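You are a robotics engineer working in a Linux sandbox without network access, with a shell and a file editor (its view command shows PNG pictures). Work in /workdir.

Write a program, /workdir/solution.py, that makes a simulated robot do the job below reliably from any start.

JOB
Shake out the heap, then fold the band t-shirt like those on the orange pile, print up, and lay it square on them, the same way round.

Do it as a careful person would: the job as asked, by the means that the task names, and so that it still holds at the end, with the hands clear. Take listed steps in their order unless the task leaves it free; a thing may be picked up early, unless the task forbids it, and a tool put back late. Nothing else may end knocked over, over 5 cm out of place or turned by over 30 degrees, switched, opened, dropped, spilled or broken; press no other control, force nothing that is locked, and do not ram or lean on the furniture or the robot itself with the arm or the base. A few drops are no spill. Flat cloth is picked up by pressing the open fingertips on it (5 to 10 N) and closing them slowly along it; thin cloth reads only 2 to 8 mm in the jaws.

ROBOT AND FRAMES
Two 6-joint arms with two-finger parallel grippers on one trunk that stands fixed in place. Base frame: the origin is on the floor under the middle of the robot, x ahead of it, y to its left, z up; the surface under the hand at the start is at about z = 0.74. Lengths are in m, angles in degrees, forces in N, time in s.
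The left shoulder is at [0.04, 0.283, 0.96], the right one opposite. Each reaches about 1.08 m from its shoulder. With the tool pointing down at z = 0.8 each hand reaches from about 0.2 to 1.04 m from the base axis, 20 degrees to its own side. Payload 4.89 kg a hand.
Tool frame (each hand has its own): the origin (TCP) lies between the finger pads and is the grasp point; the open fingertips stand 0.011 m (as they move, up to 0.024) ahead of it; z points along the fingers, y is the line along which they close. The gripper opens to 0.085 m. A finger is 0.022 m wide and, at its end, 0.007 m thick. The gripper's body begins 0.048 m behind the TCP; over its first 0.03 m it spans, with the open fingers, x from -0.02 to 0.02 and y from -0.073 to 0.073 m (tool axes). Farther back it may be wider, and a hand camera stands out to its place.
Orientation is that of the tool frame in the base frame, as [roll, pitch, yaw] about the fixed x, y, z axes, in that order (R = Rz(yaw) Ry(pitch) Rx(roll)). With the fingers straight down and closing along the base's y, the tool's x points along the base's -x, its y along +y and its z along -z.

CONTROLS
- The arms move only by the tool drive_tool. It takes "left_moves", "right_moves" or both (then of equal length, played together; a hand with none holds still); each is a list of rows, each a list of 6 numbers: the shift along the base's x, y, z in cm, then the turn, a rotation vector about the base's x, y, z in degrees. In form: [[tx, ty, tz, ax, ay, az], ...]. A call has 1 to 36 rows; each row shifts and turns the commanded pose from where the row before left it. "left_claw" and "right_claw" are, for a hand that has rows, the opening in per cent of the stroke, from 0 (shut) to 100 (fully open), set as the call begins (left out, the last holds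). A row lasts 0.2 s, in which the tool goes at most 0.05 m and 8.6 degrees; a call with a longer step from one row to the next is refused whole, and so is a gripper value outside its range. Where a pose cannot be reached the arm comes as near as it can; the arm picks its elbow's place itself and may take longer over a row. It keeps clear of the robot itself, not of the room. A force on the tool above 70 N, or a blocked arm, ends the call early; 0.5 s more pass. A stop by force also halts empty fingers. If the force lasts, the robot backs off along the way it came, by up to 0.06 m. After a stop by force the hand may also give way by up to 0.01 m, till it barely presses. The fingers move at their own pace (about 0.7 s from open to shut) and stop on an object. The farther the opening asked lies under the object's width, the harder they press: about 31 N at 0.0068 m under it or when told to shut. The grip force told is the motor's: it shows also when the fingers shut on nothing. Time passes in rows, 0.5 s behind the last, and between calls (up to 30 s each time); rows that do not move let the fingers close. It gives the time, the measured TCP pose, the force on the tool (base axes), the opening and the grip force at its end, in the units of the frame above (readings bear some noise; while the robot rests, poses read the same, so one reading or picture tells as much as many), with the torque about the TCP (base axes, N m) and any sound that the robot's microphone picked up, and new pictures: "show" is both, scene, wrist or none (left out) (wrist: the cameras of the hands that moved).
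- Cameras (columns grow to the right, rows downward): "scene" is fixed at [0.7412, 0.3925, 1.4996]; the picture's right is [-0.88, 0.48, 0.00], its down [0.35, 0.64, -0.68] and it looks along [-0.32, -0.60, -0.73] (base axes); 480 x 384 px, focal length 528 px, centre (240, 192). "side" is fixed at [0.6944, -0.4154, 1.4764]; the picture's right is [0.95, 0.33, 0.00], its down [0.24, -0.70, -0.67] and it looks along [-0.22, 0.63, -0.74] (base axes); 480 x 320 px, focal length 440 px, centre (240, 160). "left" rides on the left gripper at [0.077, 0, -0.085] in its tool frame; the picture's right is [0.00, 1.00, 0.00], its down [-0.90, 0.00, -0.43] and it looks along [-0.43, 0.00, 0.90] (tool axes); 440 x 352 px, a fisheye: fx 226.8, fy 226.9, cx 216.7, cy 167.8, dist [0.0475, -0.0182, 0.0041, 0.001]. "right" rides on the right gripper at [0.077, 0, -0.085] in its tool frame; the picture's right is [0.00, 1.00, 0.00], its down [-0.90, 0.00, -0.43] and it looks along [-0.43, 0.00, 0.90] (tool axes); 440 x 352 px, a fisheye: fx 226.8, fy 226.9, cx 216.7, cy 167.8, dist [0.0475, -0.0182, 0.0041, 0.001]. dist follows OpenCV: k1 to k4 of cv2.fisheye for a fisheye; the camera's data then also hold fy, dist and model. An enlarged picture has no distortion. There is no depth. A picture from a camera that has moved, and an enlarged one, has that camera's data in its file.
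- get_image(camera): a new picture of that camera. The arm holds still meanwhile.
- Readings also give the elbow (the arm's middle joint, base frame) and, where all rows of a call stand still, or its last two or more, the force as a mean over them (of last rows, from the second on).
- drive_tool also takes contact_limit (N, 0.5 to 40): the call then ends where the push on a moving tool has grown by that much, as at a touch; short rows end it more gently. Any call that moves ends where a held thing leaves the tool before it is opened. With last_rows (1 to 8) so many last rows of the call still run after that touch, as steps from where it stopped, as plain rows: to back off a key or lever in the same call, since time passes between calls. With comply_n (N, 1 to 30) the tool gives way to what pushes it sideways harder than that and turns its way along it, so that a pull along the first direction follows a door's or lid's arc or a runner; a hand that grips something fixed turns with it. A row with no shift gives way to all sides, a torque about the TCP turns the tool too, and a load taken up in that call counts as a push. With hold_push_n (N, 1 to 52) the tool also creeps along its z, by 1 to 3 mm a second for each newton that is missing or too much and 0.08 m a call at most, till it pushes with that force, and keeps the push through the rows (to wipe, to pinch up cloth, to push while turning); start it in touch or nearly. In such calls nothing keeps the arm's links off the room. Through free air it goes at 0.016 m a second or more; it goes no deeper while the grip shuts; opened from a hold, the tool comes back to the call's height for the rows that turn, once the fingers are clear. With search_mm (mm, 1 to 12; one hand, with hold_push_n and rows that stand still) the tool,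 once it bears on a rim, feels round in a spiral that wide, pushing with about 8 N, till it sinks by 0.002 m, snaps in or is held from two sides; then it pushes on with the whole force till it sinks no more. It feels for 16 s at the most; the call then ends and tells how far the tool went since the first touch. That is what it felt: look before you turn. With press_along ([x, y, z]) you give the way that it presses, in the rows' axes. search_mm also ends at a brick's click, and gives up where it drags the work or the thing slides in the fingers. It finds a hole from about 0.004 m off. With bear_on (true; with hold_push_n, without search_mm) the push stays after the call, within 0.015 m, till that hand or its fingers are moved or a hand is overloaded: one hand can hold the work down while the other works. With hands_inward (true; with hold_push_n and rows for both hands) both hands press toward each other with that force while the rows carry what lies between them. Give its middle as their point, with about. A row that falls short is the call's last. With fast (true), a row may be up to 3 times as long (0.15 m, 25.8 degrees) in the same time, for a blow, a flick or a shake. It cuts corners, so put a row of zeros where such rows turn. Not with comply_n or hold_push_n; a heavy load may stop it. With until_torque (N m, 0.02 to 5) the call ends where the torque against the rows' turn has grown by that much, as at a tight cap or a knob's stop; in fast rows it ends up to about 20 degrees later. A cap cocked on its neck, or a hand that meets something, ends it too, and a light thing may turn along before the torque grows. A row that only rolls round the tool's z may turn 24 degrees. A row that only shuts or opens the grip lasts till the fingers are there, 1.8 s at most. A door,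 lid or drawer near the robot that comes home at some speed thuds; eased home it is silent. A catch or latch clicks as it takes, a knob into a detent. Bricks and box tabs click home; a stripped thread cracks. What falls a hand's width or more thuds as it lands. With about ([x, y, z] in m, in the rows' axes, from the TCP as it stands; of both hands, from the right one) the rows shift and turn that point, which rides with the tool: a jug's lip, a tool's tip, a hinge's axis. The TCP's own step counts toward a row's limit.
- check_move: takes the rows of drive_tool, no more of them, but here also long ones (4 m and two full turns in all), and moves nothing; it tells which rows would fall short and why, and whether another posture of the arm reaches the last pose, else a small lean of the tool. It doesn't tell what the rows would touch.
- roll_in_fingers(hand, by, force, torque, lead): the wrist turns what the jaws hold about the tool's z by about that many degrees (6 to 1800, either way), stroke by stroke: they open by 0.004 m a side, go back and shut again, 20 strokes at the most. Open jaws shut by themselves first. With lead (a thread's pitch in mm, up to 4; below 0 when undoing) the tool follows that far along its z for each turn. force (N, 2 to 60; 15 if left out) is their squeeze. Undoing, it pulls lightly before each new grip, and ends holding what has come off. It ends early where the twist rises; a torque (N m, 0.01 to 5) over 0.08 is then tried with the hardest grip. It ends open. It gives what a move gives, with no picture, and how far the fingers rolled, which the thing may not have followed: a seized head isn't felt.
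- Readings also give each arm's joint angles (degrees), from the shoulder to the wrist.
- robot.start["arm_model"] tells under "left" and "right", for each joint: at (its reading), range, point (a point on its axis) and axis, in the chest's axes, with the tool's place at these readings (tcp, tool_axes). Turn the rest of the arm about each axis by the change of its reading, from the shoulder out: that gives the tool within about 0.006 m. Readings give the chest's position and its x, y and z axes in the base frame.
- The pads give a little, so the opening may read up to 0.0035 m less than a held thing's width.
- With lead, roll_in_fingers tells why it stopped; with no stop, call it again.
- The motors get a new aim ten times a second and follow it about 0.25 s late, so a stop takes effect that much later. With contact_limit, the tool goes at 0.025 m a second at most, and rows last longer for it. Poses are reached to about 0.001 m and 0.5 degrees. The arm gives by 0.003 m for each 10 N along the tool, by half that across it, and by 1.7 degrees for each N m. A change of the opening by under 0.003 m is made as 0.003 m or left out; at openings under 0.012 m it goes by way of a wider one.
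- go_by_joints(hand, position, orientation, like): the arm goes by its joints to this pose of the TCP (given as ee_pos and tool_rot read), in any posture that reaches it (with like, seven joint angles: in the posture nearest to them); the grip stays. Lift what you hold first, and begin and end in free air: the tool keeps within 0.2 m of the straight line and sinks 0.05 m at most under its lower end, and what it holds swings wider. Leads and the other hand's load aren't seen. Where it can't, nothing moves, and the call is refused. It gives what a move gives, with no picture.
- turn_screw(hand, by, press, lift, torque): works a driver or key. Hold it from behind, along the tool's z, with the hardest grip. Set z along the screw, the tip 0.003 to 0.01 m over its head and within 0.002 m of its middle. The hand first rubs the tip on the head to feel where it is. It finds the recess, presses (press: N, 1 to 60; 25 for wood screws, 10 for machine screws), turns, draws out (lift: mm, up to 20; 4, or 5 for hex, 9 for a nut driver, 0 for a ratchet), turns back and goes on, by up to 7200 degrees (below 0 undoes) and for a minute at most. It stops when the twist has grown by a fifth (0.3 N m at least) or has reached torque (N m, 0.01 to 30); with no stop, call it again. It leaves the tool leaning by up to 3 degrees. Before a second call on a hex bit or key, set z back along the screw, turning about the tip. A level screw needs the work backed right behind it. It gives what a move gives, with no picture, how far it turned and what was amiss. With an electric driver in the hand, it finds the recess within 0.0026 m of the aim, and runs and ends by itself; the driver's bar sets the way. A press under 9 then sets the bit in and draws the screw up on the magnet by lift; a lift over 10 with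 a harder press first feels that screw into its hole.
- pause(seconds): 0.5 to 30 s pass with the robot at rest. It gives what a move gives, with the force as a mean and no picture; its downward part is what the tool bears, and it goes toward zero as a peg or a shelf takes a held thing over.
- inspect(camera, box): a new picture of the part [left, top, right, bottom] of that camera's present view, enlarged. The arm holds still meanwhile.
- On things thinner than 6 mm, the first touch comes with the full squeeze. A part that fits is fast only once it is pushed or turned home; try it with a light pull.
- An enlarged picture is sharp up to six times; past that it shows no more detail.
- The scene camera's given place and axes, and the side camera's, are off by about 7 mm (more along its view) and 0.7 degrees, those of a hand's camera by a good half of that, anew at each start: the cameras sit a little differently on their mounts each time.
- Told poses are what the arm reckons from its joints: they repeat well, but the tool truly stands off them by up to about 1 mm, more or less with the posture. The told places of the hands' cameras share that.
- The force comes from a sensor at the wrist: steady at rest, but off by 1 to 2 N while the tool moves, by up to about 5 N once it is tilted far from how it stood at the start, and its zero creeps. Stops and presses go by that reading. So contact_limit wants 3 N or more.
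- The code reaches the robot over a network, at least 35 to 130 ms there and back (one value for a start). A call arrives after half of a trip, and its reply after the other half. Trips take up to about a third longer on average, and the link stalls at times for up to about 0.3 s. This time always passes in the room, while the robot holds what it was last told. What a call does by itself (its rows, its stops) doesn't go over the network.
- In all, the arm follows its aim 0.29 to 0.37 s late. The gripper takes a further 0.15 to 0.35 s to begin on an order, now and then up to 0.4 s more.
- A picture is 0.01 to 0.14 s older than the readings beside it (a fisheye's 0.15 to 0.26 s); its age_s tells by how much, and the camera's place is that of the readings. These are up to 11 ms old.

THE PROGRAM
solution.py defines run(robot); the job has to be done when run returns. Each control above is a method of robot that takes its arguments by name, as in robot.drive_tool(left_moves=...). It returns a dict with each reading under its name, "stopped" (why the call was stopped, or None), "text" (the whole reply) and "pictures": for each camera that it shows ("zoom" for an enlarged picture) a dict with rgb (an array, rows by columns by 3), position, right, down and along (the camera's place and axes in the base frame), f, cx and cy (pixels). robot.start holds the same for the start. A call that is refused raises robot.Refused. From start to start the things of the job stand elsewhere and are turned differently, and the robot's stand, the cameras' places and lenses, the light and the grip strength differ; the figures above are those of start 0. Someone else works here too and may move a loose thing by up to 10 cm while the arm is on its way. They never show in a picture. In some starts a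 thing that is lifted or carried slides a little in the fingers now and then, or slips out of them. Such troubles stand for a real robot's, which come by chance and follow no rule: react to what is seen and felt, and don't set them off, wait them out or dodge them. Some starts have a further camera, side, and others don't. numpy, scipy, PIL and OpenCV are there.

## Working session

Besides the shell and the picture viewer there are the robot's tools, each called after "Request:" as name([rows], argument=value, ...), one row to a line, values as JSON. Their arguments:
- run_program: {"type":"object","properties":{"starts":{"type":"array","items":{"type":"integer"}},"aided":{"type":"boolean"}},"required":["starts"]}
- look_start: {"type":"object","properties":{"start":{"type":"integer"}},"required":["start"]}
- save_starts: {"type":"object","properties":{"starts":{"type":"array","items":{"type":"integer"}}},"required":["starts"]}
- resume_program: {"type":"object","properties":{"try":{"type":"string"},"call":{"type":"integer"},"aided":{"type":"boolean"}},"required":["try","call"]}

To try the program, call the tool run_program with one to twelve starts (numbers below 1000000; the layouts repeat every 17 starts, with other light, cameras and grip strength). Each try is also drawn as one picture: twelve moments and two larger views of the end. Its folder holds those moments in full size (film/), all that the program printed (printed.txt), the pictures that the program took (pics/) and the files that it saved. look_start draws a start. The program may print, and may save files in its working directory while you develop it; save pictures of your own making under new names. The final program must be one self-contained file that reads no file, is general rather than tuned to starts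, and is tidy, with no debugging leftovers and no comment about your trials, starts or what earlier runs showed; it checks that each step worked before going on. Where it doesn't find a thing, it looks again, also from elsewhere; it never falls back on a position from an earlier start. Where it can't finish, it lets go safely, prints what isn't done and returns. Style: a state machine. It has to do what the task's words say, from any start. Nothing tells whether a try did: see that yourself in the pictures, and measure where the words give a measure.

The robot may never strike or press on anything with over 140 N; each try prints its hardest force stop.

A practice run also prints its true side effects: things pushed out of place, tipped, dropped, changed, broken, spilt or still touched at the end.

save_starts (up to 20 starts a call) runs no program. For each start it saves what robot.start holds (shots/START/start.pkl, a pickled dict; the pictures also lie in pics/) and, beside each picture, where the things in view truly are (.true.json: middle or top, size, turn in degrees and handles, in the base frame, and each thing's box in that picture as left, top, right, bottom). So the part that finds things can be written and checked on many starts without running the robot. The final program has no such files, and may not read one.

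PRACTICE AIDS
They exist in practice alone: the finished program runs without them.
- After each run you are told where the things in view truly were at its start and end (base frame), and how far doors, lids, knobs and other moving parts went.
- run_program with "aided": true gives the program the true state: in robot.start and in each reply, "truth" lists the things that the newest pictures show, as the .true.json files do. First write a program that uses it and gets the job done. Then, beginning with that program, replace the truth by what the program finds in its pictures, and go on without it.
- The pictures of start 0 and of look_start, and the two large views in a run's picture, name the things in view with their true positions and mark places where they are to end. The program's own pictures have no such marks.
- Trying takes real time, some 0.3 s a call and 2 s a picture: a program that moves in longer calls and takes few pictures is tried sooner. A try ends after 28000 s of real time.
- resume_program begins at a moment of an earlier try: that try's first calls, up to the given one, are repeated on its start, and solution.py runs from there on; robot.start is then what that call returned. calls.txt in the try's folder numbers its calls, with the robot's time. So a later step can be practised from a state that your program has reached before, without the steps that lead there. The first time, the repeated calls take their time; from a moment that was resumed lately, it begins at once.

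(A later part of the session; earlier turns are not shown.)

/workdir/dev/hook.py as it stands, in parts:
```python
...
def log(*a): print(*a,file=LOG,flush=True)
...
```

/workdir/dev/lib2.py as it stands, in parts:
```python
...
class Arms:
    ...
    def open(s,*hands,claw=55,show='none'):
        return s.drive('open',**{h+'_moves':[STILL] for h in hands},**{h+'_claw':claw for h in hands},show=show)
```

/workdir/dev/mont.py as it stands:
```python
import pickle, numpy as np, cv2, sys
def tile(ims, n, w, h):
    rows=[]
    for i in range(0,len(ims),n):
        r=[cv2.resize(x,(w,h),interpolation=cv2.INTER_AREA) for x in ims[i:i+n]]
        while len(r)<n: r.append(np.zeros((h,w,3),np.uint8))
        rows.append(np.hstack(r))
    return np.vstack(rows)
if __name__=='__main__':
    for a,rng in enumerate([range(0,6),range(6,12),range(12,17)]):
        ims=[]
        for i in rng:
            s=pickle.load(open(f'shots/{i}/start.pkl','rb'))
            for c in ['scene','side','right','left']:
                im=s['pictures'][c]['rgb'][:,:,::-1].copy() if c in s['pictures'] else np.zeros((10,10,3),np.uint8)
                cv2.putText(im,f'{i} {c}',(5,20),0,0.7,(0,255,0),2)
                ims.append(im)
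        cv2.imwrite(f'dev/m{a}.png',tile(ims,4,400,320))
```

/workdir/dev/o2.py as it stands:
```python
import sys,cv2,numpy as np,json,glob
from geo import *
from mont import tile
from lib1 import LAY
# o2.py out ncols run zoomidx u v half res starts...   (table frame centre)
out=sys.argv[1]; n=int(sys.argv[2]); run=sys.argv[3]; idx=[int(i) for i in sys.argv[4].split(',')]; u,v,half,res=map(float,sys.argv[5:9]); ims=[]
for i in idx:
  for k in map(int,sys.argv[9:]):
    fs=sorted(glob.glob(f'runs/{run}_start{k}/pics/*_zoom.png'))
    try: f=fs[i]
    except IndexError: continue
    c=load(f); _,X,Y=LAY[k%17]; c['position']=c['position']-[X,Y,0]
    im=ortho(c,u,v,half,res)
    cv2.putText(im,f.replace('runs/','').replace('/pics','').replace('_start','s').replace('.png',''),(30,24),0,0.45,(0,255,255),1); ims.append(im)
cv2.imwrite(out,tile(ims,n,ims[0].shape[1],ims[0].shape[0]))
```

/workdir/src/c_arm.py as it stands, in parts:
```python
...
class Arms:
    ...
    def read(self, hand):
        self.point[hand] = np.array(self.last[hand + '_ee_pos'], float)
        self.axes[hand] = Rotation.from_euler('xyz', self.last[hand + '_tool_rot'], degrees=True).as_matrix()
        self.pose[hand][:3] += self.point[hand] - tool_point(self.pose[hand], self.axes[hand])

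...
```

```bash
cd /workdir; for k in 0 2 3 4 5 7 8 9 10 13 15 16; do echo "== $k"; grep -E "^   \* " runs/013_start$k/log.txt | grep -v changed | cut -c1-150; grep -E "(fold_length|carry)/pinch_end/pinch/claws|\] (carry|fold_length) n" runs/013_start$k/log.txt | sed -E 's/clk.*real [0-9]+//; s/\[0\.[^]]*\] F/F/g' | cut -c1-170; done
```

```text
== 0
   * diag 1 0.0036 True 131.5 [-0.567  0.247]
   * assess 87.9 0.659 0.51 0.741 False
   * flat 0.008 90.5 [0.287 0.355]
   * far -0.131 -0.113
   * assess 87.6 0.665 0.278 0.923 False
   * widths [0.271, 0.271, 0.274, 0.271, 0.271, 0.268, 0.246]
   * shift 0.12 lead 0.12 height 0.12 strip [0.647 0.282] 87.1
   * assess 91.3 0.336 0.289 0.927 True
   * pack -88.3 0.329 0.284 0.926 [ 0.136 -0.011] 0.0076
   * pile [0.473 0.593] -17.7 0.342 0.272 shift [ 0.05 -0.11] 0.154
   * pack -88.8 0.333 0.287 0.917 [ 0.138 -0.012] 0.0077
   * pile [0.481 0.468] -16.5 0.344 0.272
   * TROUBLE carry the cloth is not in the fingers
   * assess 88.5 0.323 0.291 0.905 True
   * pack -91.6 0.317 0.287 0.9 [ 0.138 -0.013] 0.008
   * pile [0.482 0.598] -16.7 0.341 0.272 shift [ 0.04 -0.08] 0.145
   * pack -93.4 0.322 0.288 0.896 [ 0.14 -0.01] 0.0079
   * pile [0.491 0.509] -15.3 0.342 0.273
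   * hang
   * final [-0.229 -0.284] [0.177 0.176] [-0.041 -0.004] 0.0077 [0.482 0.598] -15.3
[37] fold_length/pinch_end/pinch/claws n1  | l F[-1.7, -2.2, 8.2] op 0.0021 ff 5.5 | r F[1.3, -1.3, 3.9] op 0.004 ff 30.9 
[39] fold_length n21  | l F[-0.4, -0.4, 0.5] op 0.0021 ff 5.9 | r F[0.3, 0.3, -1.0] op 0.004 ff 30.9 
[54] carry/pinch_end/pinch/claws n1  | l F[1.2, 1.4, 8.3] op 0.0017 ff 3.0 | r F[-0.2, -1.2, 3.1] op 0.0071 ff 21.0 
[56] carry n6  STOP stopped in row 4 (left hand): the held thing left the tool; the commanded pose is now the measured one | l F[0.3, -0.3, 0.4] op 0.0004 ff 0.2 J[35.3, 
[73] carry/pinch_end/pinch/claws n1  | l F[0.9, 0.8, 10.0] op 0.0044 ff 7.8 | r F[-0.5, -0.5, 0.8] op 0.0076 ff 18.6 
[75] carry n6  | l F[0.0, 0.1, -0.4] op 0.0021 ff 30.7 | r F[0.0, -0.4, -2.8] op 0.0076 ff 17.9 
[76] carry n21  | l F[-0.6, -1.1, 0.1] op 0.0021 ff 31.1 | r F[0.4, -0.4, 0.6] op 0.0071 ff 16.6 
[79] carry n12  | l F[-0.1, 0.0, -0.1] op 0.0021 ff 30.4 | r F[-0.7, -0.5, 0.5] op 0.0071 ff 16.2 
== 2
   * diag 1 0.0033 True 133.0 [-0.56   0.236]
   * assess 85.8 0.672 0.516 0.759 False
   * flat 0.0068 87.5 [0.298 0.362]
   * far -0.144 -0.135
   * assess 85.7 0.668 0.263 0.928 False
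   * widths [0.25, 0.253, 0.256, 0.259, 0.253, 0.249, 0.235]
   * shift 0.24 lead 0.24 height 0.12 strip [0.725 0.203] 86.2
   * assess 86.8 0.354 0.283 0.913 True
   * pack -93.4 0.348 0.277 0.913 [ 0.153 -0.031] 0.0095
   * pile [0.467 0.512] 0.7 0.345 0.275 shift [0. 0.] 0.038
   * pack -92.7 0.347 0.278 0.913 [ 0.153 -0.032] 0.0096
   * pile [0.467 0.512] 0.7 0.345 0.275
   * hang
   * final [-0.225 -0.273] [0.166 0.133] [-0.027 -0.037] 0.0082 [0.467 0.512] 0.7
[40] fold_length/pinch_end/pinch/claws n1  | l F[-0.7, -0.1, 6.3] op 0.0027 ff 25.8 | r F[1.2, -1.8, 6.2] op 0.0032 ff 26.1 
[42] fold_length n25  | l F[-1.1, 0.4, 0.7] op 0.0023 ff 25.8 | r F[1.8, 0.3, 0.9] op 0.0032 ff 25.4 
[51] carry/pinch_end/pinch/claws n1  | l F[-0.1, -1.1, 7.7] op 0.004 ff 4.9 | r F[2.4, -2.2, 11.5] op 0.0036 ff 26.4 
[53] carry n6  | l F[-0.3, -0.4, -0.5] op 0.0021 ff 25.6 | r F[1.1, -0.3, 0.1] op 0.0032 ff 25.8 
[54] carry n21  | l F[0.4, -0.6, 0.2] op 0.0021 ff 25.6 | r F[1.6, 1.2, 0.3] op 0.0032 ff 25.2 
[57] carry n11  | l F[-0.3, -1.0, 0.8] op 0.0021 ff 26.0 | r F[-0.3, 1.5, 0.6] op 0.0032 ff 25.8 
== 3
   * diag -1 0.0094 False -151.5 [-0.211  0.298]
   * diag 1 0.0087 False 121.5 [-0.559  0.223]
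== 4
   * diag 1 0.0047 False 133.5 [-0.576  0.276]
   * assess 88.6 0.681 0.525 0.713 False
   * flat 0.0076 94.5 [0.265 0.378]
   * far -0.144 -0.117
   * assess 90.0 0.678 0.273 0.927 False
   * widths [0.267, 0.27, 0.264, 0.264, 0.267, 0.258, 0.255]
   * shift 0.17 lead 0.17 height 0.12 strip [0.634 0.244] 89.0
   * assess 96.7 0.337 0.289 0.924 True
   * pack -83.2 0.332 0.283 0.918 [ 0.133 -0.017] 0.0085
   * pile [0.446 0.537] 10.0 0.344 0.273 shift [0. 0.] 0.089
   * pack -83.3 0.332 0.283 0.919 [ 0.133 -0.017] 0.0085
   * pile [0.446 0.537] 10.0 0.344 0.273
   * hang
   * final [-0.244 -0.338] [0.165 0.151] [-0.067 -0.033] 0.0081 [0.446 0.537] 10.0
[40] fold_length/pinch_end/pinch/claws n1  | l F[-1.9, 0.6, 6.1] op 0.0019 ff 23.9 | r F[1.4, -0.1, 7.9] op 0.0022 ff 23.4 
[42] fold_length n23  | l F[-1.7, -0.1, 0.5] op 0.0019 ff 23.8 | r F[1.0, 1.0, 2.5] op 0.0022 ff 24.3 
[51] carry/pinch_end/pinch/claws n1  | l F[-0.9, 2.4, 11.9] op 0.0022 ff 23.6 | r F[0.6, -0.9, 7.6] op 0.0037 ff 23.7 
[53] carry n6  | l F[-0.7, -0.3, -0.4] op 0.0022 ff 23.9 | r F[-0.3, 0.3, 0.7] op 0.0033 ff 24.1 
[54] carry n20  | l F[-0.4, -0.8, -0.9] op 0.0022 ff 23.8 | r F[-1.6, -0.6, 1.0] op 0.0033 ff 23.5 
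[57] carry n12  | l F[-0.7, -0.2, -0.3] op 0.0022 ff 24.0 | r F[-1.6, -0.3, 1.7] op 0.0033 ff 23.9 
== 5
   * diag 1 0.0034 False 133.5 [-0.546  0.247]
   * assess 89.4 0.659 0.518 0.742 False
   * flat 0.0078 88.5 [0.291 0.353]
   * far -0.129 -0.13
   * assess 87.9 0.662 0.273 0.932 False
   * widths [0.27, 0.27, 0.264, 0.261, 0.261, 0.258, 0.243]
   * shift 0.31 lead 0.31 height 0.12 strip [0.694 0.148] 88.0
   * assess 93.6 0.315 0.342 0.863 True
   * TROUBLE take_tail the cloth is not in the fingers
   * assess 68.4 0.455 0.184 0.727 False
   * flat 0.0187 132.5 [0.247 0.284]
[37] fold_length/pinch_end/pinch/claws n1  | l F[-0.9, -2.3, 7.4] op 0.0 ff 1.4 | r F[0.9, -1.7, 5.2] op 0.0029 ff 24.8 
[40] fold_length/pinch_end/pinch/claws n1  | l F[-0.8, -0.6, 9.5] op 0.0032 ff 24.9 
[42] fold_length n24  | l F[-0.6, 1.2, -0.2] op 0.0032 ff 24.8 | r F[1.9, -0.2, -0.6] op 0.0029 ff 24.4 
== 7
   * diag 1 0.0033 True 130.5 [-0.528  0.208]
   * assess 90.0 0.657 0.501 0.806 False
   * flat 0.0087 86.0 [0.302 0.349]
   * far -0.136 -0.165
   * assess 87.8 0.661 0.257 0.912 False
   * widths [0.231, 0.237, 0.246, 0.255, 0.243, 0.237, 0.24]
   * shift 0.03 lead 0.03 height 0.12 strip [0.654 0.399] 88.4
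   * assess 95.8 0.337 0.27 0.627 False
   * flat 0.0192 -87.0 [ 0.089 -0.694]
   * TROUBLE lift the shirt is not in sight
   * assess 69.6 0.383 0.218 0.514 False
   * flat 0.0208 44.0 [0.747 0.384]
[37] fold_length/pinch_end/pinch/claws n1  | l F[1.1, 0.8, 7.3] op 0.002 ff 32.9 | r F[0.3, -1.9, 5.6] op 0.0032 ff 33.0 
[39] fold_length n20  | l F[0.7, 0.7, 0.0] op 0.002 ff 32.8 | r F[-0.2, 0.2, 0.3] op 0.0028 ff 32.5 
== 8
   * diag 1 0.0042 True 136.0 [-0.56   0.237]
   * assess 91.1 0.681 0.497 0.708 False
   * flat 0.0099 94.5 [0.283 0.364]
   * far -0.114 -0.111
   * assess 91.5 0.675 0.276 0.907 False
   * widths [0.258, 0.261, 0.264, 0.27, 0.27, 0.264, 0.252]
   * shift 0.12 lead 0.12 height 0.12 strip [0.67  0.348] 91.8
   * assess 95.2 0.334 0.286 0.916 True
   * pack -85.0 0.326 0.281 0.919 [0.137 0.001] 0.009
   * pile [0.495 0.671] -4.9 0.353 0.283 shift [ 0.   -0.21] 0.165
   * pack -85.0 0.327 0.281 0.919 [0.137 0.001] 0.0089
   * pile [0.481 0.46 ] -2.9 0.353 0.283
   * hang
   * final [-0.242 -0.337] [0.179 0.19 ] [-0.046 -0.001] 0.0094 [0.495 0.671] -2.9
[37] fold_length/pinch_end/pinch/claws n1  | l F[-0.2, -0.7, 8.1] op 0.004 ff 19.7 | r F[4.0, 0.5, 8.6] op 0.0032 ff 19.6 
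[39] fold_length n20  | l F[0.1, 1.4, -0.6] op 0.0036 ff 19.7 | r F[3.5, 2.6, 3.0] op 0.0028 ff 19.9 
[54] carry/pinch_end/pinch/claws n1  | l F[1.2, 0.1, 10.8] op 0.0028 ff 19.6 | r F[2.8, -0.2, 14.1] op 0.008 ff 14.4 
[56] carry n6  | l F[-0.7, 0.1, -0.8] op 0.0024 ff 19.9 | r F[3.4, 1.7, 1.6] op 0.0052 ff 18.9 
[57] carry n19  | l F[0.4, -1.4, -0.2] op 0.0024 ff 19.7 | r F[-0.8, 1.7, 0.4] op 0.0048 ff 19.8 
[60] carry n12  | l F[0.4, 0.0, 0.3] op 0.0024 ff 19.9 | r F[-0.9, 1.7, 1.3] op 0.0048 ff 20.3 
== 9
   * diag 1 0.0032 True 133.0 [-0.554  0.235]
   * assess 99.6 0.667 0.473 0.756 False
   * flat 0.0086 96.5 [0.266 0.409]
   * far -0.091 -0.127
   * assess 95.4 0.66 0.287 0.9 False
   * widths [0.279, 0.282, 0.282, 0.279, 0.27, 0.252, 0.237]
   * shift 0.15 lead 0.15 height 0.12 strip [0.598 0.277] 97.3
   * assess 99.2 0.344 0.301 0.905 True
   * pack -80.5 0.338 0.295 0.904 [0.142 0.007] 0.0088
   * pile [0.461 0.571] 17.4 0.348 0.278 shift [-0.04 -0.18] 0.166
   * pack -80.5 0.338 0.296 0.902 [0.142 0.008] 0.0087
   * pile [0.481 0.397] 19.1 0.347 0.276
   * hang
   * final [-0.207 -0.168] [0.176 0.171] [-0.044  0.016] 0.0092 [0.461 0.571] 19.1
[40] fold_length/pinch_end/pinch/claws n1  | l F[-0.6, -0.4, 7.3] op 0.0024 ff 20.7 | r F[2.0, 0.7, 3.4] op 0.004 ff 20.3 
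[42] fold_length n21  | l F[-0.8, -0.3, 0.6] op 0.0024 ff 21.0 | r F[1.6, 1.4, -0.8] op 0.0035 ff 20.7 
[57] carry/pinch_end/pinch/claws n1  | l F[-0.2, 0.1, 5.6] op 0.0035 ff 4.1 | r F[1.1, 2.1, 4.4] op 0.0077 ff 17.1 
[59] carry n6  | l F[-0.3, -0.5, -0.1] op 0.0029 ff 3.3 | r F[0.9, 1.0, -1.8] op 0.0073 ff 16.8 
[60] carry n18  | l F[0.4, -0.4, -1.8] op 0.0029 ff 3.3 | r F[0.3, -2.2, -1.7] op 0.0064 ff 14.4 
[63] carry n12  | l F[-0.4, -0.6, 0.0] op 0.0029 ff 3.1 | r F[0.2, -1.0, -0.9] op 0.0064 ff 14.6 
== 10
   * diag 1 0.0043 True 133.5 [-0.573  0.241]
   * assess 87.8 0.696 0.525 0.713 False
   * flat 0.0063 91.5 [0.285 0.367]
   * far -0.143 -0.122
   * assess 88.9 0.681 0.271 0.919 False
   * widths [0.261, 0.264, 0.267, 0.264, 0.261, 0.258, 0.246]
   * shift 0.07 lead 0.07 height 0.12 strip [0.699 0.399] 88.6
   * TROUBLE fold_length the cloth is not in the fingers
   * assess 86.2 0.351 0.295 0.914 True
   * pack -93.7 0.345 0.29 0.909 [ 0.14  -0.021] 0.0097
   * pile [0.519 0.652] 15.5 0.346 0.276 shift [-0.11 -0.25] 0.196
   * pack -94.3 0.347 0.289 0.913 [ 0.139 -0.019] 0.0101
   * pile [0.49  0.382] 18.4 0.347 0.276
   * hang
   * final [-0.204 -0.28 ] [0.202 0.164] [-0.019 -0.011] 0.0091 [0.519 0.652] 18.4
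[37] fold_length/pinch_end/pinch/claws n1  | l F[-0.9, -0.2, 9.9] op 0.0025 ff 34.2 | r F[1.2, -2.4, 5.3] op 0.0015 ff 33.1 
[39] fold_length n22  | l F[-1.8, 0.3, 0.7] op 0.0025 ff 33.5 | r F[0.1, -0.3, -0.4] op 0.0008 ff 34.1 
[52] carry/pinch_end/pinch/claws n1  | l F[-0.4, 1.5, 12.6] op 0.0025 ff 33.1 | r F[1.5, -3.2, 12.5] op 0.004 ff 13.2 
[54] carry n6  | l F[-1.9, -0.3, -0.4] op 0.0025 ff 33.8 | r F[0.7, -0.8, -0.9] op 0.0036 ff 11.7 
[55] carry n19  | l F[0.3, 0.1, -0.3] op 0.0025 ff 33.3 | r F[1.6, 1.4, 0.8] op 0.0032 ff 12.1 
[58] carry n12  | l F[-0.5, -0.5, 0.5] op 0.0025 ff 33.4 | r F[0.6, 0.2, -0.8] op 0.0032 ff 11.2 
== 13
   * diag 1 0.0044 True 134.0 [-0.583  0.258]
   * assess 86.3 0.688 0.519 0.746 False
   * flat 0.0045 88.0 [0.293 0.38 ]
   * far -0.137 -0.126
   * assess 86.6 0.68 0.28 0.942 False
   * widths [0.268, 0.271, 0.277, 0.274, 0.271, 0.273, 0.265]
   * shift 0.03 lead 0.03 height 0.12 strip [0.658 0.421] 86.5
   * assess 92.0 0.342 0.289 0.928 True
   * pack -87.6 0.336 0.285 0.924 [ 0.138 -0.019] 0.0085
   * pile [0.468 0.723] -0.7 0.35 0.277 shift [ 0.  -0.3] 0.183
   * pack -88.2 0.337 0.283 0.927 [ 0.14  -0.018] 0.0081
   * pile [0.469 0.423] 0.0 0.348 0.279
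   * hang
   * final [-0.232 -0.304] [0.161 0.152] [-0.063 -0.024] 0.0072 [0.468 0.723] 0.0
[37] fold_length/pinch_end/pinch/claws n1  | l F[0.6, -0.8, 8.1] op 0.0025 ff 11.1 | r F[0.6, 1.5, 6.5] op 0.0028 ff 40.8 
[39] fold_length n20  | l F[-0.1, 0.9, 1.1] op 0.002 ff 9.2 | r F[0.1, 1.4, 1.2] op 0.0028 ff 40.8 
[54] carry/pinch_end/pinch/claws n1  | l F[-0.6, 3.2, 13.0] op 0.0031 ff 11.7 | r F[0.5, 0.9, 12.6] op 0.0039 ff 40.8 
[56] carry n6  | l F[-0.3, -0.1, -0.1] op 0.0025 ff 9.0 | r F[-0.4, 0.8, -0.5] op 0.0039 ff 40.8 
[57] carry n19  | l F[1.3, -0.5, -1.1] op 0.0025 ff 9.0 | r F[0.8, -0.2, -0.4] op 0.0036 ff 40.8 
[60] carry n12  | l F[0.2, -0.2, 0.2] op 0.0025 ff 9.3 | r F[0.2, 0.0, -0.4] op 0.0036 ff 40.8 
== 15
   * diag 1 0.0034 True 133.5 [-0.559  0.255]
   * assess 86.5 0.68 0.521 0.73 False
   * flat 0.0059 87.5 [0.304 0.375]
   * far -0.131 -0.126
   * assess 85.7 0.669 0.268 0.937 False
   * widths [0.256, 0.262, 0.262, 0.265, 0.259, 0.256, 0.247]
   * shift 0.14 lead 0.14 height 0.12 strip [0.663 0.269] 85.9
   * assess 85.2 0.368 0.317 0.864 True
   * pack -92.5 0.357 0.311 0.874 [ 0.159 -0.028] 0.0093
   * pile [0.477 0.575] 17.8 0.351 0.278 shift [-0.04 -0.21] 0.174
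   * pack -92.4 0.357 0.311 0.878 [ 0.16  -0.028] 0.0091
   * pile [0.493 0.359] 19.6 0.351 0.278
   * hang
   * final [-0.237 -0.22 ] [0.187 0.163] [-0.003 -0.016] 0.0096 [0.477 0.575] 19.6
[40] fold_length/pinch_end/pinch/claws n1  | l F[-0.9, -1.2, 7.4] op 0.0 ff 16.4 | r F[1.4, -1.4, 7.3] op 0.0015 ff 20.8 
[43] fold_length/pinch_end/pinch/claws n1  | l F[-0.8, -0.8, 8.2] op 0.0041 ff 21.0 
[45] fold_length n23  | l F[-0.5, 0.5, -0.1] op 0.0032 ff 20.7 | r F[1.0, 0.4, 1.4] op 0.0015 ff 21.1 
[60] carry/pinch_end/pinch/claws n1  | l F[-0.1, -0.1, 10.9] op 0.0044 ff 4.2 | r F[1.1, 0.2, 9.0] op 0.0044 ff 20.8 
[62] carry n6  | l F[-0.2, 0.1, -0.6] op 0.002 ff 20.3 | r F[0.6, -0.2, 0.3] op 0.0044 ff 20.8 
[63] carry n18  | l F[-0.2, -0.5, -0.2] op 0.002 ff 20.7 | r F[0.2, 1.4, -1.5] op 0.0044 ff 20.4 
[66] carry n12  | l F[-0.8, 0.1, 0.3] op 0.002 ff 21.1 | r F[-1.0, 1.4, 0.3] op 0.0041 ff 21.4 
== 16
   * TROUBLE take_tail the cloth is out of reach
   * TROUBLE recover a move ended early
   * TROUBLE recover a move ended early
```

```bash
cd /workdir && python dev/o2.py /tmp/a.png 4 013 2 0.19 -0.05 0.3 0.0016 0 2 4 5 7 8 9 10 13 15; ls runs/013_start2/pics | grep png | tr '\n' ' '
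```

```text
000_left.png 000_right.png 000_scene.png 000_side.png 001_left.png 001_right.png 002_left.png 002_right.png 005_left.png 010_left.png 010_right.png 012_right.png 025_left.png 026_left.png 038_left.png 038_right.png 039_zoom.png 040_left.png 040_right.png 048_left.png 048_right.png 049_zoom.png 051_left.png 051_right.png 061_left.png 061_right.png 063_zoom.png 065_left.png 065_right.png 070_left.png 070_right.png 073_scene.png 081_left.png 082_zoom.png 
```

View /tmp/a.png

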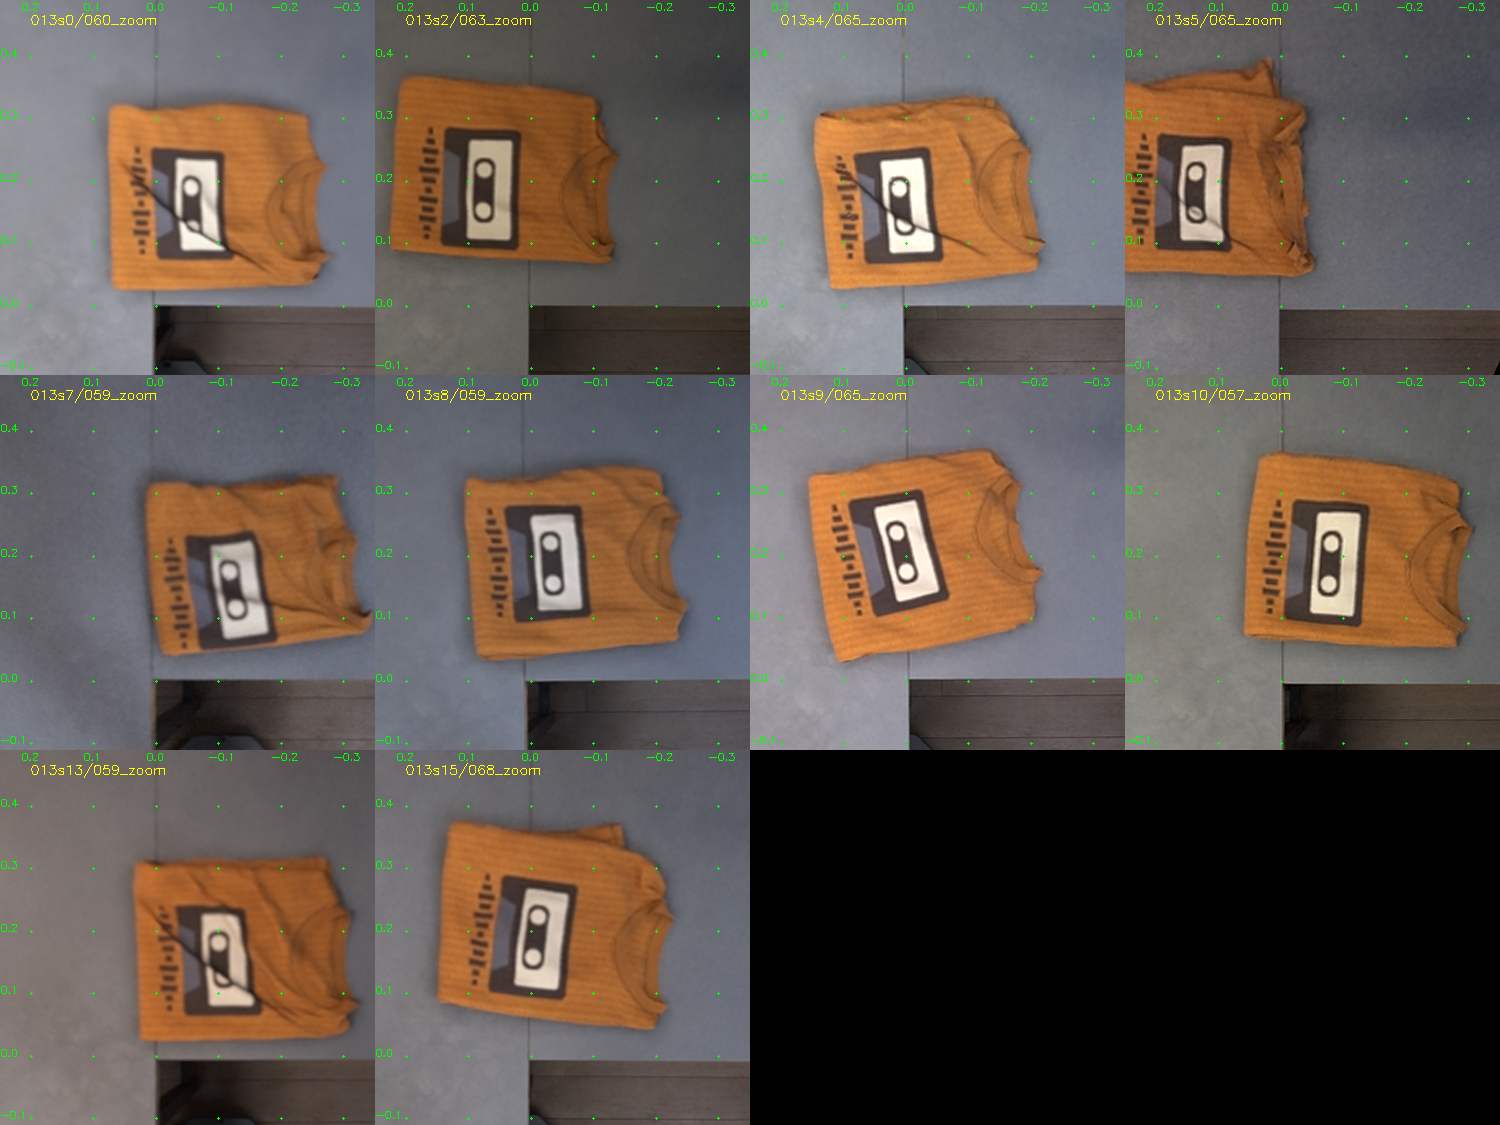

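```bash
cd /workdir && python dev/o2.py /tmp/a.png 5 013 0,1 0.17 -0.02 0.45 0.0028 0 5 7 13 15; cat dev/m.py; ls runs/013_start3/pics | grep png | tr '\n' ' '; python dev/m.py /tmp/b.png 3 500 runs/013_start3/pics/012_right.png $(ls runs/013_start3/pics/0[2-9]*_left.png) 2>&1 | tail -1
```

```text
import sys,cv2,numpy as np,os
from mont import tile
out=sys.argv[1]; n=int(sys.argv[2]); w=int(sys.argv[3]); fs=sys.argv[4:]
ims=[]
for f in fs:
    im=cv2.imread(f)
    if im is None: continue
    h=int(w*0.8); sc=min(w/im.shape[1],h/im.shape[0]); im=cv2.resize(im,None,fx=sc,fy=sc,interpolation=cv2.INTER_AREA if sc<1 else cv2.INTER_CUBIC)
    c=np.zeros((h,w,3),np.uint8); c[:im.shape[0],:im.shape[1]]=im[:h,:w]
    lab=f.replace('runs/','').replace('/pics','').replace('_start','s').replace('.png','').replace('/film','')
    cv2.putText(c,lab,(3,12),0,0.42,(0,255,0),1); ims.append(c)
cv2.imwrite(out,tile(ims,n,w,int(w*0.8)))
000_left.png 000_right.png 000_scene.png 000_side.png 001_left.png 001_right.png 002_left.png 002_right.png 005_left.png 010_left.png 010_right.png 012_right.png 021_left.png 027_left.png 032_left.png 032_right.png 034_right.png 047_left.png 
```

View /tmp/a.png

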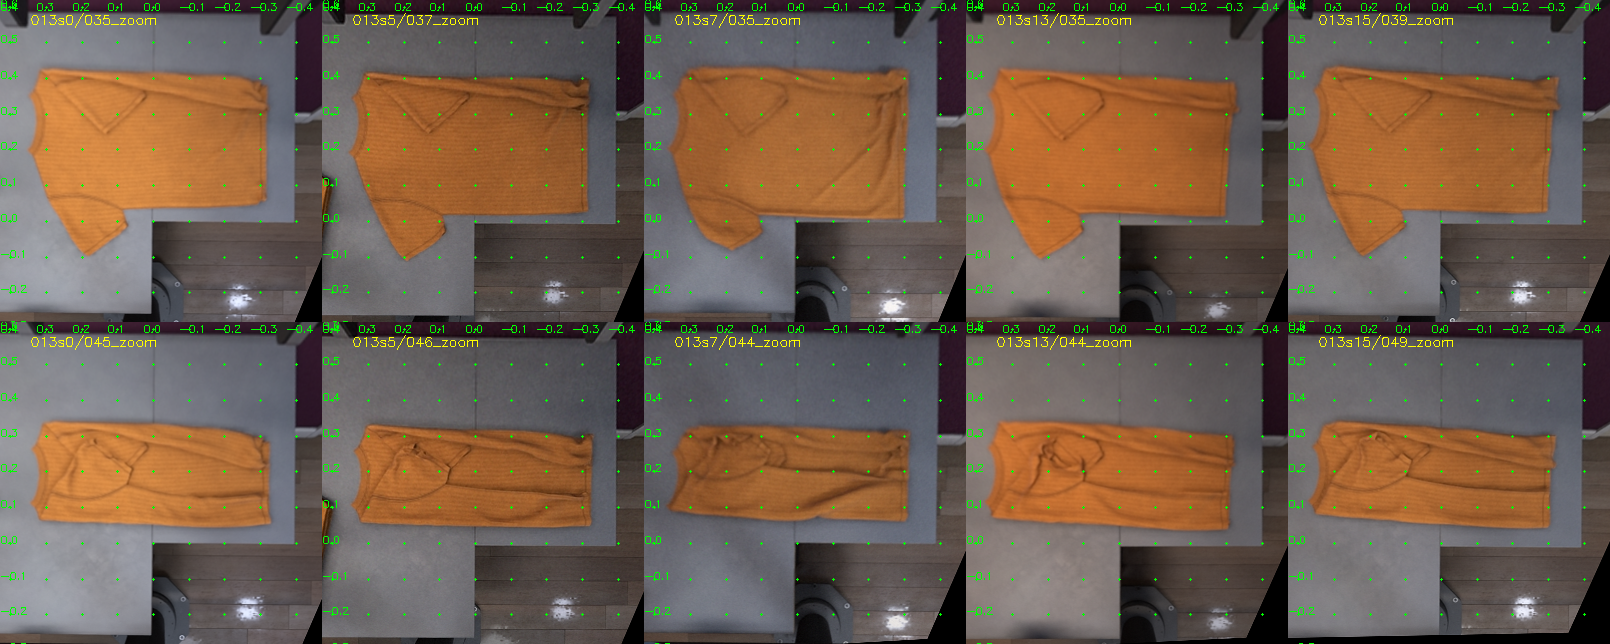

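View /tmp/b.png

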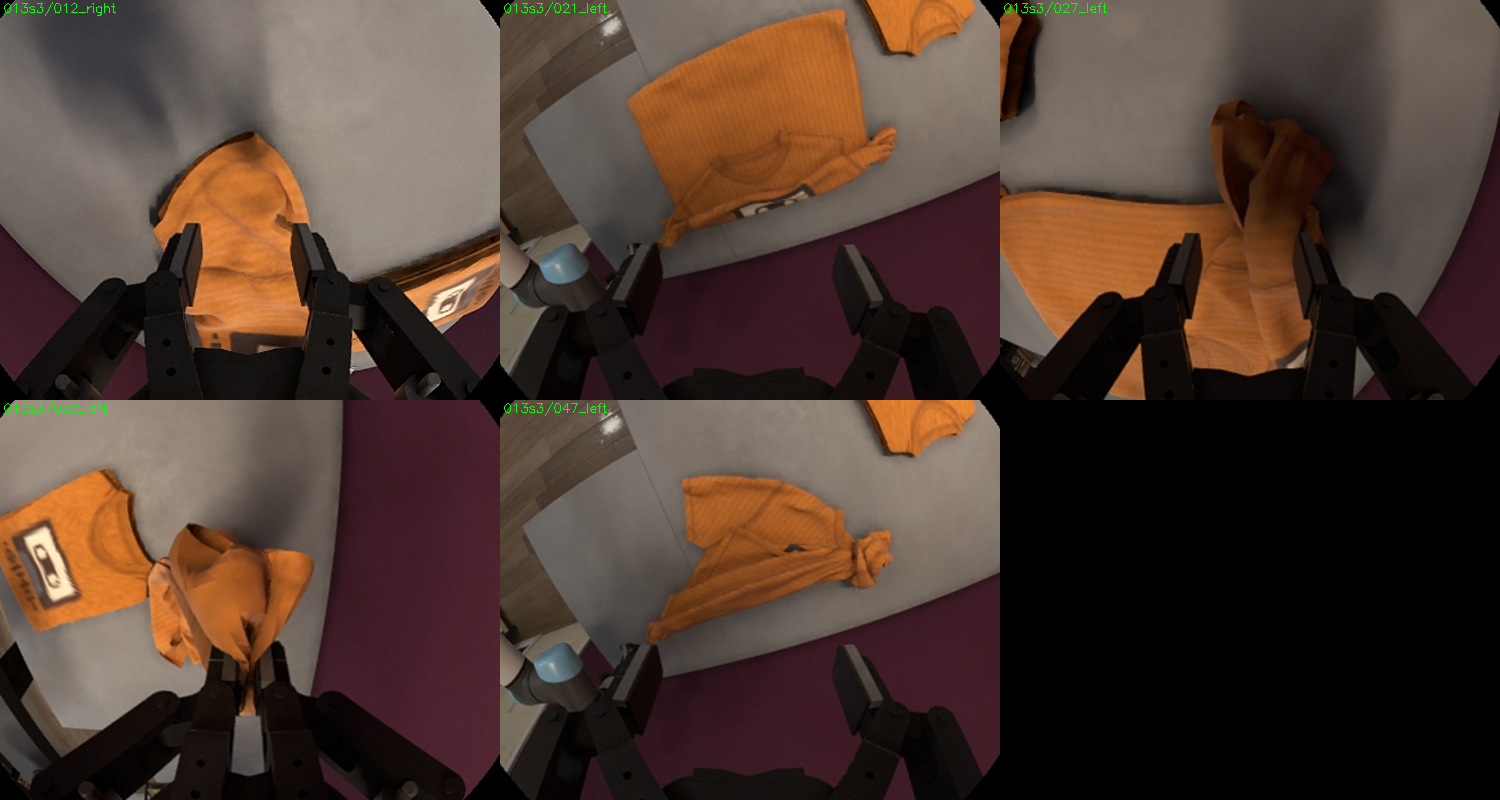

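```bash
cd /workdir && cat > dev/k2.py <<'E'
import ast,re,numpy as np,sys
run=sys.argv[1]
for k in sys.argv[2:]:
    L=open(f'/workdir/runs/{run}_start{k}/log.txt').read().split('\n')
    try: i=next(i for i,l in enumerate(L) if l.startswith('   * shift'))
    except StopIteration: continue
    m=re.search(r'shift (\S+) lead (\S+) height (\S+) strip \[(.*)\] (\S+)',L[i]); shift,lead,h=map(float,m.groups()[:3]); o=np.array(m.group(4).split(),float); a=np.radians(float(m.group(5)))
    ah=np.array([np.cos(a),np.sin(a)]); le=np.array([-ah[1],ah[0]])
    loc=lambda p,s=0:np.array([(np.array(p[:2])-o)@ah-s,(np.array(p[:2])-o)@le]).round(3).tolist()
    j=next(j for j in range(i,len(L)) if 'assess/look' in L[j])
    T1=next(ast.literal_eval(l[8:]) for l in L[j:] if l.startswith('      T'))
    f=next(l for l in L[i:] if re.match(r'\[\d+\] fold_length n',l)); c=next(l for l in L[i:] if 'pinch/claws' in l)
    pos=lambda l:[ast.literal_eval(x) for x in re.findall(r'[lr] (\[[^]]*\])',l)]
    pk=next((l for l in L[j:] if l.startswith('   * pack')),'')
    print(k,'pinch',[loc(p) for p in pos(c)],'end',[loc(p,lead)+[p[2]] for p in pos(f)],re.findall(r'op (\S+)',f),'hem',[loc(p,lead) for p in T1['own_corners'][:2]],'neck',loc(T1['neck'],lead))
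    print('     corners',sorted(loc(p,lead) for p in T1['corners']),T1['top_z'],m.group(5),pk[5:])
E
python dev/k2.py 013 0 4 13 7 2 8 9 10 15 5; python dev/k2.py 010 0 4 3 10; ls runs/013_start13/film
```

```text
0 pinch [[-0.03, -0.111], [-0.033, 0.121]] end [[-0.657, -0.109, 0.7864], [-0.666, 0.125, 0.7863]] ['0.0021', '0.004'] hem [[-0.658, -0.046], [-0.656, 0.028]] neck [-0.703, 0.02]
     corners [[-0.702, 0.129], [-0.677, -0.133], [-0.396, 0.157], [-0.375, -0.123]] 0.795 87.1 pack -88.3 0.329 0.284 0.926 [ 0.136 -0.011] 0.0076
4 pinch [[-0.025, -0.109], [-0.018, 0.12]] end [[-0.659, -0.109, 0.786], [-0.684, 0.123, 0.7854]] ['0.0019', '0.0022'] hem [[-0.676, -0.074], [-0.692, 0.045]] neck [-0.702, 0.003]
     corners [[-0.713, 0.116], [-0.655, -0.143], [-0.398, 0.15], [-0.371, -0.107]] 0.804 89.0 pack -83.2 0.332 0.283 0.918 [ 0.133 -0.017] 0.0085
13 pinch [[-0.029, -0.108], [-0.027, 0.122]] end [[-0.655, -0.111, 0.79], [-0.673, 0.125, 0.79]] ['0.002', '0.0028'] hem [[-0.669, -0.051], [-0.665, 0.028]] neck [-0.695, 0.007]
     corners [[-0.708, 0.115], [-0.66, -0.145], [-0.382, 0.156], [-0.367, -0.115]] 0.807 86.5 pack -87.6 0.336 0.285 0.924 [ 0.138 -0.019] 0.0085
7 pinch [[-0.035, -0.096], [-0.011, 0.101]] end [[-0.651, -0.095, 0.7993], [-0.69, 0.105, 0.7979]] ['0.002', '0.0028'] hem [[-0.651, -0.081], [-0.667, 0.006]] neck [-0.694, 0.022]
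     corners [[-0.714, 0.109], [-0.664, -0.142], [-0.403, 0.155], [-0.367, -0.107]] 0.783 88.4 
2 pinch [[-0.027, -0.1], [-0.014, 0.112]] end [[-0.658, -0.097, 0.7875], [-0.689, 0.115, 0.7853]] ['0.0023', '0.0032'] hem [[-0.653, -0.037], [-0.647, -0.011]] neck [-0.711, 0.033]
     corners [[-0.723, 0.12], [-0.687, -0.12], [-0.382, -0.133], [-0.38, 0.132]] 0.785 86.2 pack -93.4 0.348 0.277 0.913 [ 0.153 -0.031] 0.0095
8 pinch [[-0.034, -0.11], [-0.034, 0.114]] end [[-0.653, -0.108, 0.801], [-0.668, 0.117, 0.7998]] ['0.0036', '0.0028'] hem [[-0.68, -0.042], [-0.676, 0.114]] neck [-0.693, 0.0]
     corners [[-0.701, 0.118], [-0.674, -0.134], [-0.385, 0.14], [-0.382, -0.125]] 0.798 91.8 pack -85.0 0.326 0.281 0.919 [0.137 0.001] 0.009
9 pinch [[-0.035, -0.121], [-0.027, 0.121]] end [[-0.652, -0.121, 0.8018], [-0.674, 0.123, 0.7992]] ['0.0024', '0.0035'] hem [[-0.678, -0.04], [-0.65, 0.018]] neck [-0.703, -0.02]
     corners [[-0.706, 0.128], [-0.679, -0.147], [-0.389, 0.148], [-0.384, -0.136]] 0.79 97.3 pack -80.5 0.338 0.295 0.904 [0.142 0.007] 0.0088
10 pinch [[-0.029, -0.105], [-0.016, 0.116]] end [[-0.658, -0.103, 0.7897], [-0.686, 0.12, 0.7909]] ['0.0025', '0.0008'] hem [[-0.668, -0.041], [-0.659, 0.022]] neck [-0.688, 0.017]
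     corners [[-0.686, 0.124], [-0.678, -0.129], [-0.373, -0.151], [-0.356, 0.117]] 0.79 88.6 pack -93.7 0.345 0.29 0.909 [ 0.14  -0.021] 0.0097
15 pinch [[-0.026, -0.108], [-0.016, 0.117]] end [[-0.66, -0.105, 0.7938], [-0.686, 0.12, 0.7914]] ['0.0032', '0.0015'] hem [[-0.647, -0.107], [-0.644, -0.036]] neck [-0.71, 0.015]
     corners [[-0.708, 0.119], [-0.628, -0.2], [-0.367, 0.103], [-0.366, -0.164]] 0.787 85.9 pack -92.5 0.357 0.311 0.874 [ 0.159 -0.028] 0.0093
5 pinch [[-0.04, -0.111], [-0.035, 0.118]] end [[-0.646, -0.108, 0.8008], [-0.666, 0.122, 0.7993]] ['0.0032', '0.0029'] hem [[-0.64, -0.111], [-0.665, -0.043]] neck [-0.653, 0.013]
     corners [[-0.699, 0.12], [-0.624, -0.214], [-0.4, 0.127], [-0.369, -0.156]] 0.799 88.0 
0 pinch [[-0.03, -0.114], [-0.039, 0.124]] end [[-0.629, -0.109, 0.7969], [-0.638, 0.127, 0.789]] ['0.0021', '0.004'] hem [[-0.679, -0.069], [-0.672, 0.069]] neck [-0.667, 0.014]
     corners [[-0.677, 0.121], [-0.648, -0.159], [-0.378, 0.165], [-0.364, -0.131]] 0.802 85.9 pack -90.0 0.321 0.294 0.921 [-0.038 -0.003] 0.0079
4 pinch [[-0.041, -0.108], [-0.034, 0.117]] end [[-0.613, -0.105, 0.7964], [-0.642, 0.12, 0.79]] ['0.0019', '0.0037'] hem [[-0.673, -0.076], [-0.641, 0.017]] neck [-0.629, 0.012]
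     corners [[-0.676, -0.115], [-0.649, 0.132], [-0.357, -0.142], [-0.356, 0.131]] 0.803 88.7 pack -90.0 0.321 0.288 0.92 [-0.039 -0.011] 0.0087
3 pinch [[-0.036, -0.113], [-0.032, 0.112]] end [[-0.624, -0.106, 0.7961], [-0.644, 0.116, 0.7899]] ['0.0036', '0.0036'] hem [[-0.659, -0.035], [-0.667, 0.068]] neck [-0.678, 0.005]
     corners [[-0.684, 0.12], [-0.659, -0.14], [-0.369, 0.135], [-0.368, -0.13]] 0.788 88.5 pack -91.6 0.334 0.295 0.889 [-0.033 -0.006] 0.0086
10 pinch [[-0.037, -0.114], [-0.037, 0.111]] end [[-0.622, -0.111, 0.7926], [-0.64, 0.115, 0.7887]] ['0.0036', '0.0029'] hem [[-0.68, -0.061], [-0.659, 0.062]] neck [-0.663, -0.017]
     corners [[-0.661, 0.111], [-0.636, -0.156], [-0.371, -0.152], [-0.359, 0.133]] 0.797 89.2 pack -90.0 0.33 0.297 0.911 [-0.039  0.011] 0.0104
00_0s.png
01_11s.png
02_33s.png
03_46s.png
04_59s.png
05_72s.png
06_93s.png
07_107s.png
08_120s.png
09_134s.png
10_150s.png
11_159s.png
```

```bash
cd /workdir && for k in 0 4 13 2 8 10; do ls runs/013_start$k/pics/*_left.png | awk -F/ '{print $0}' | python -c "
import sys,glob
z=sorted(glob.glob('runs/013_start$k/pics/*_zoom.png'))[1]
print([l.strip() for l in sys.stdin if l.strip()>z][0])"; done > /tmp/fs; python dev/m.py /tmp/b.png 3 500 $(cat /tmp/fs)
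```

```text
(no output)
```

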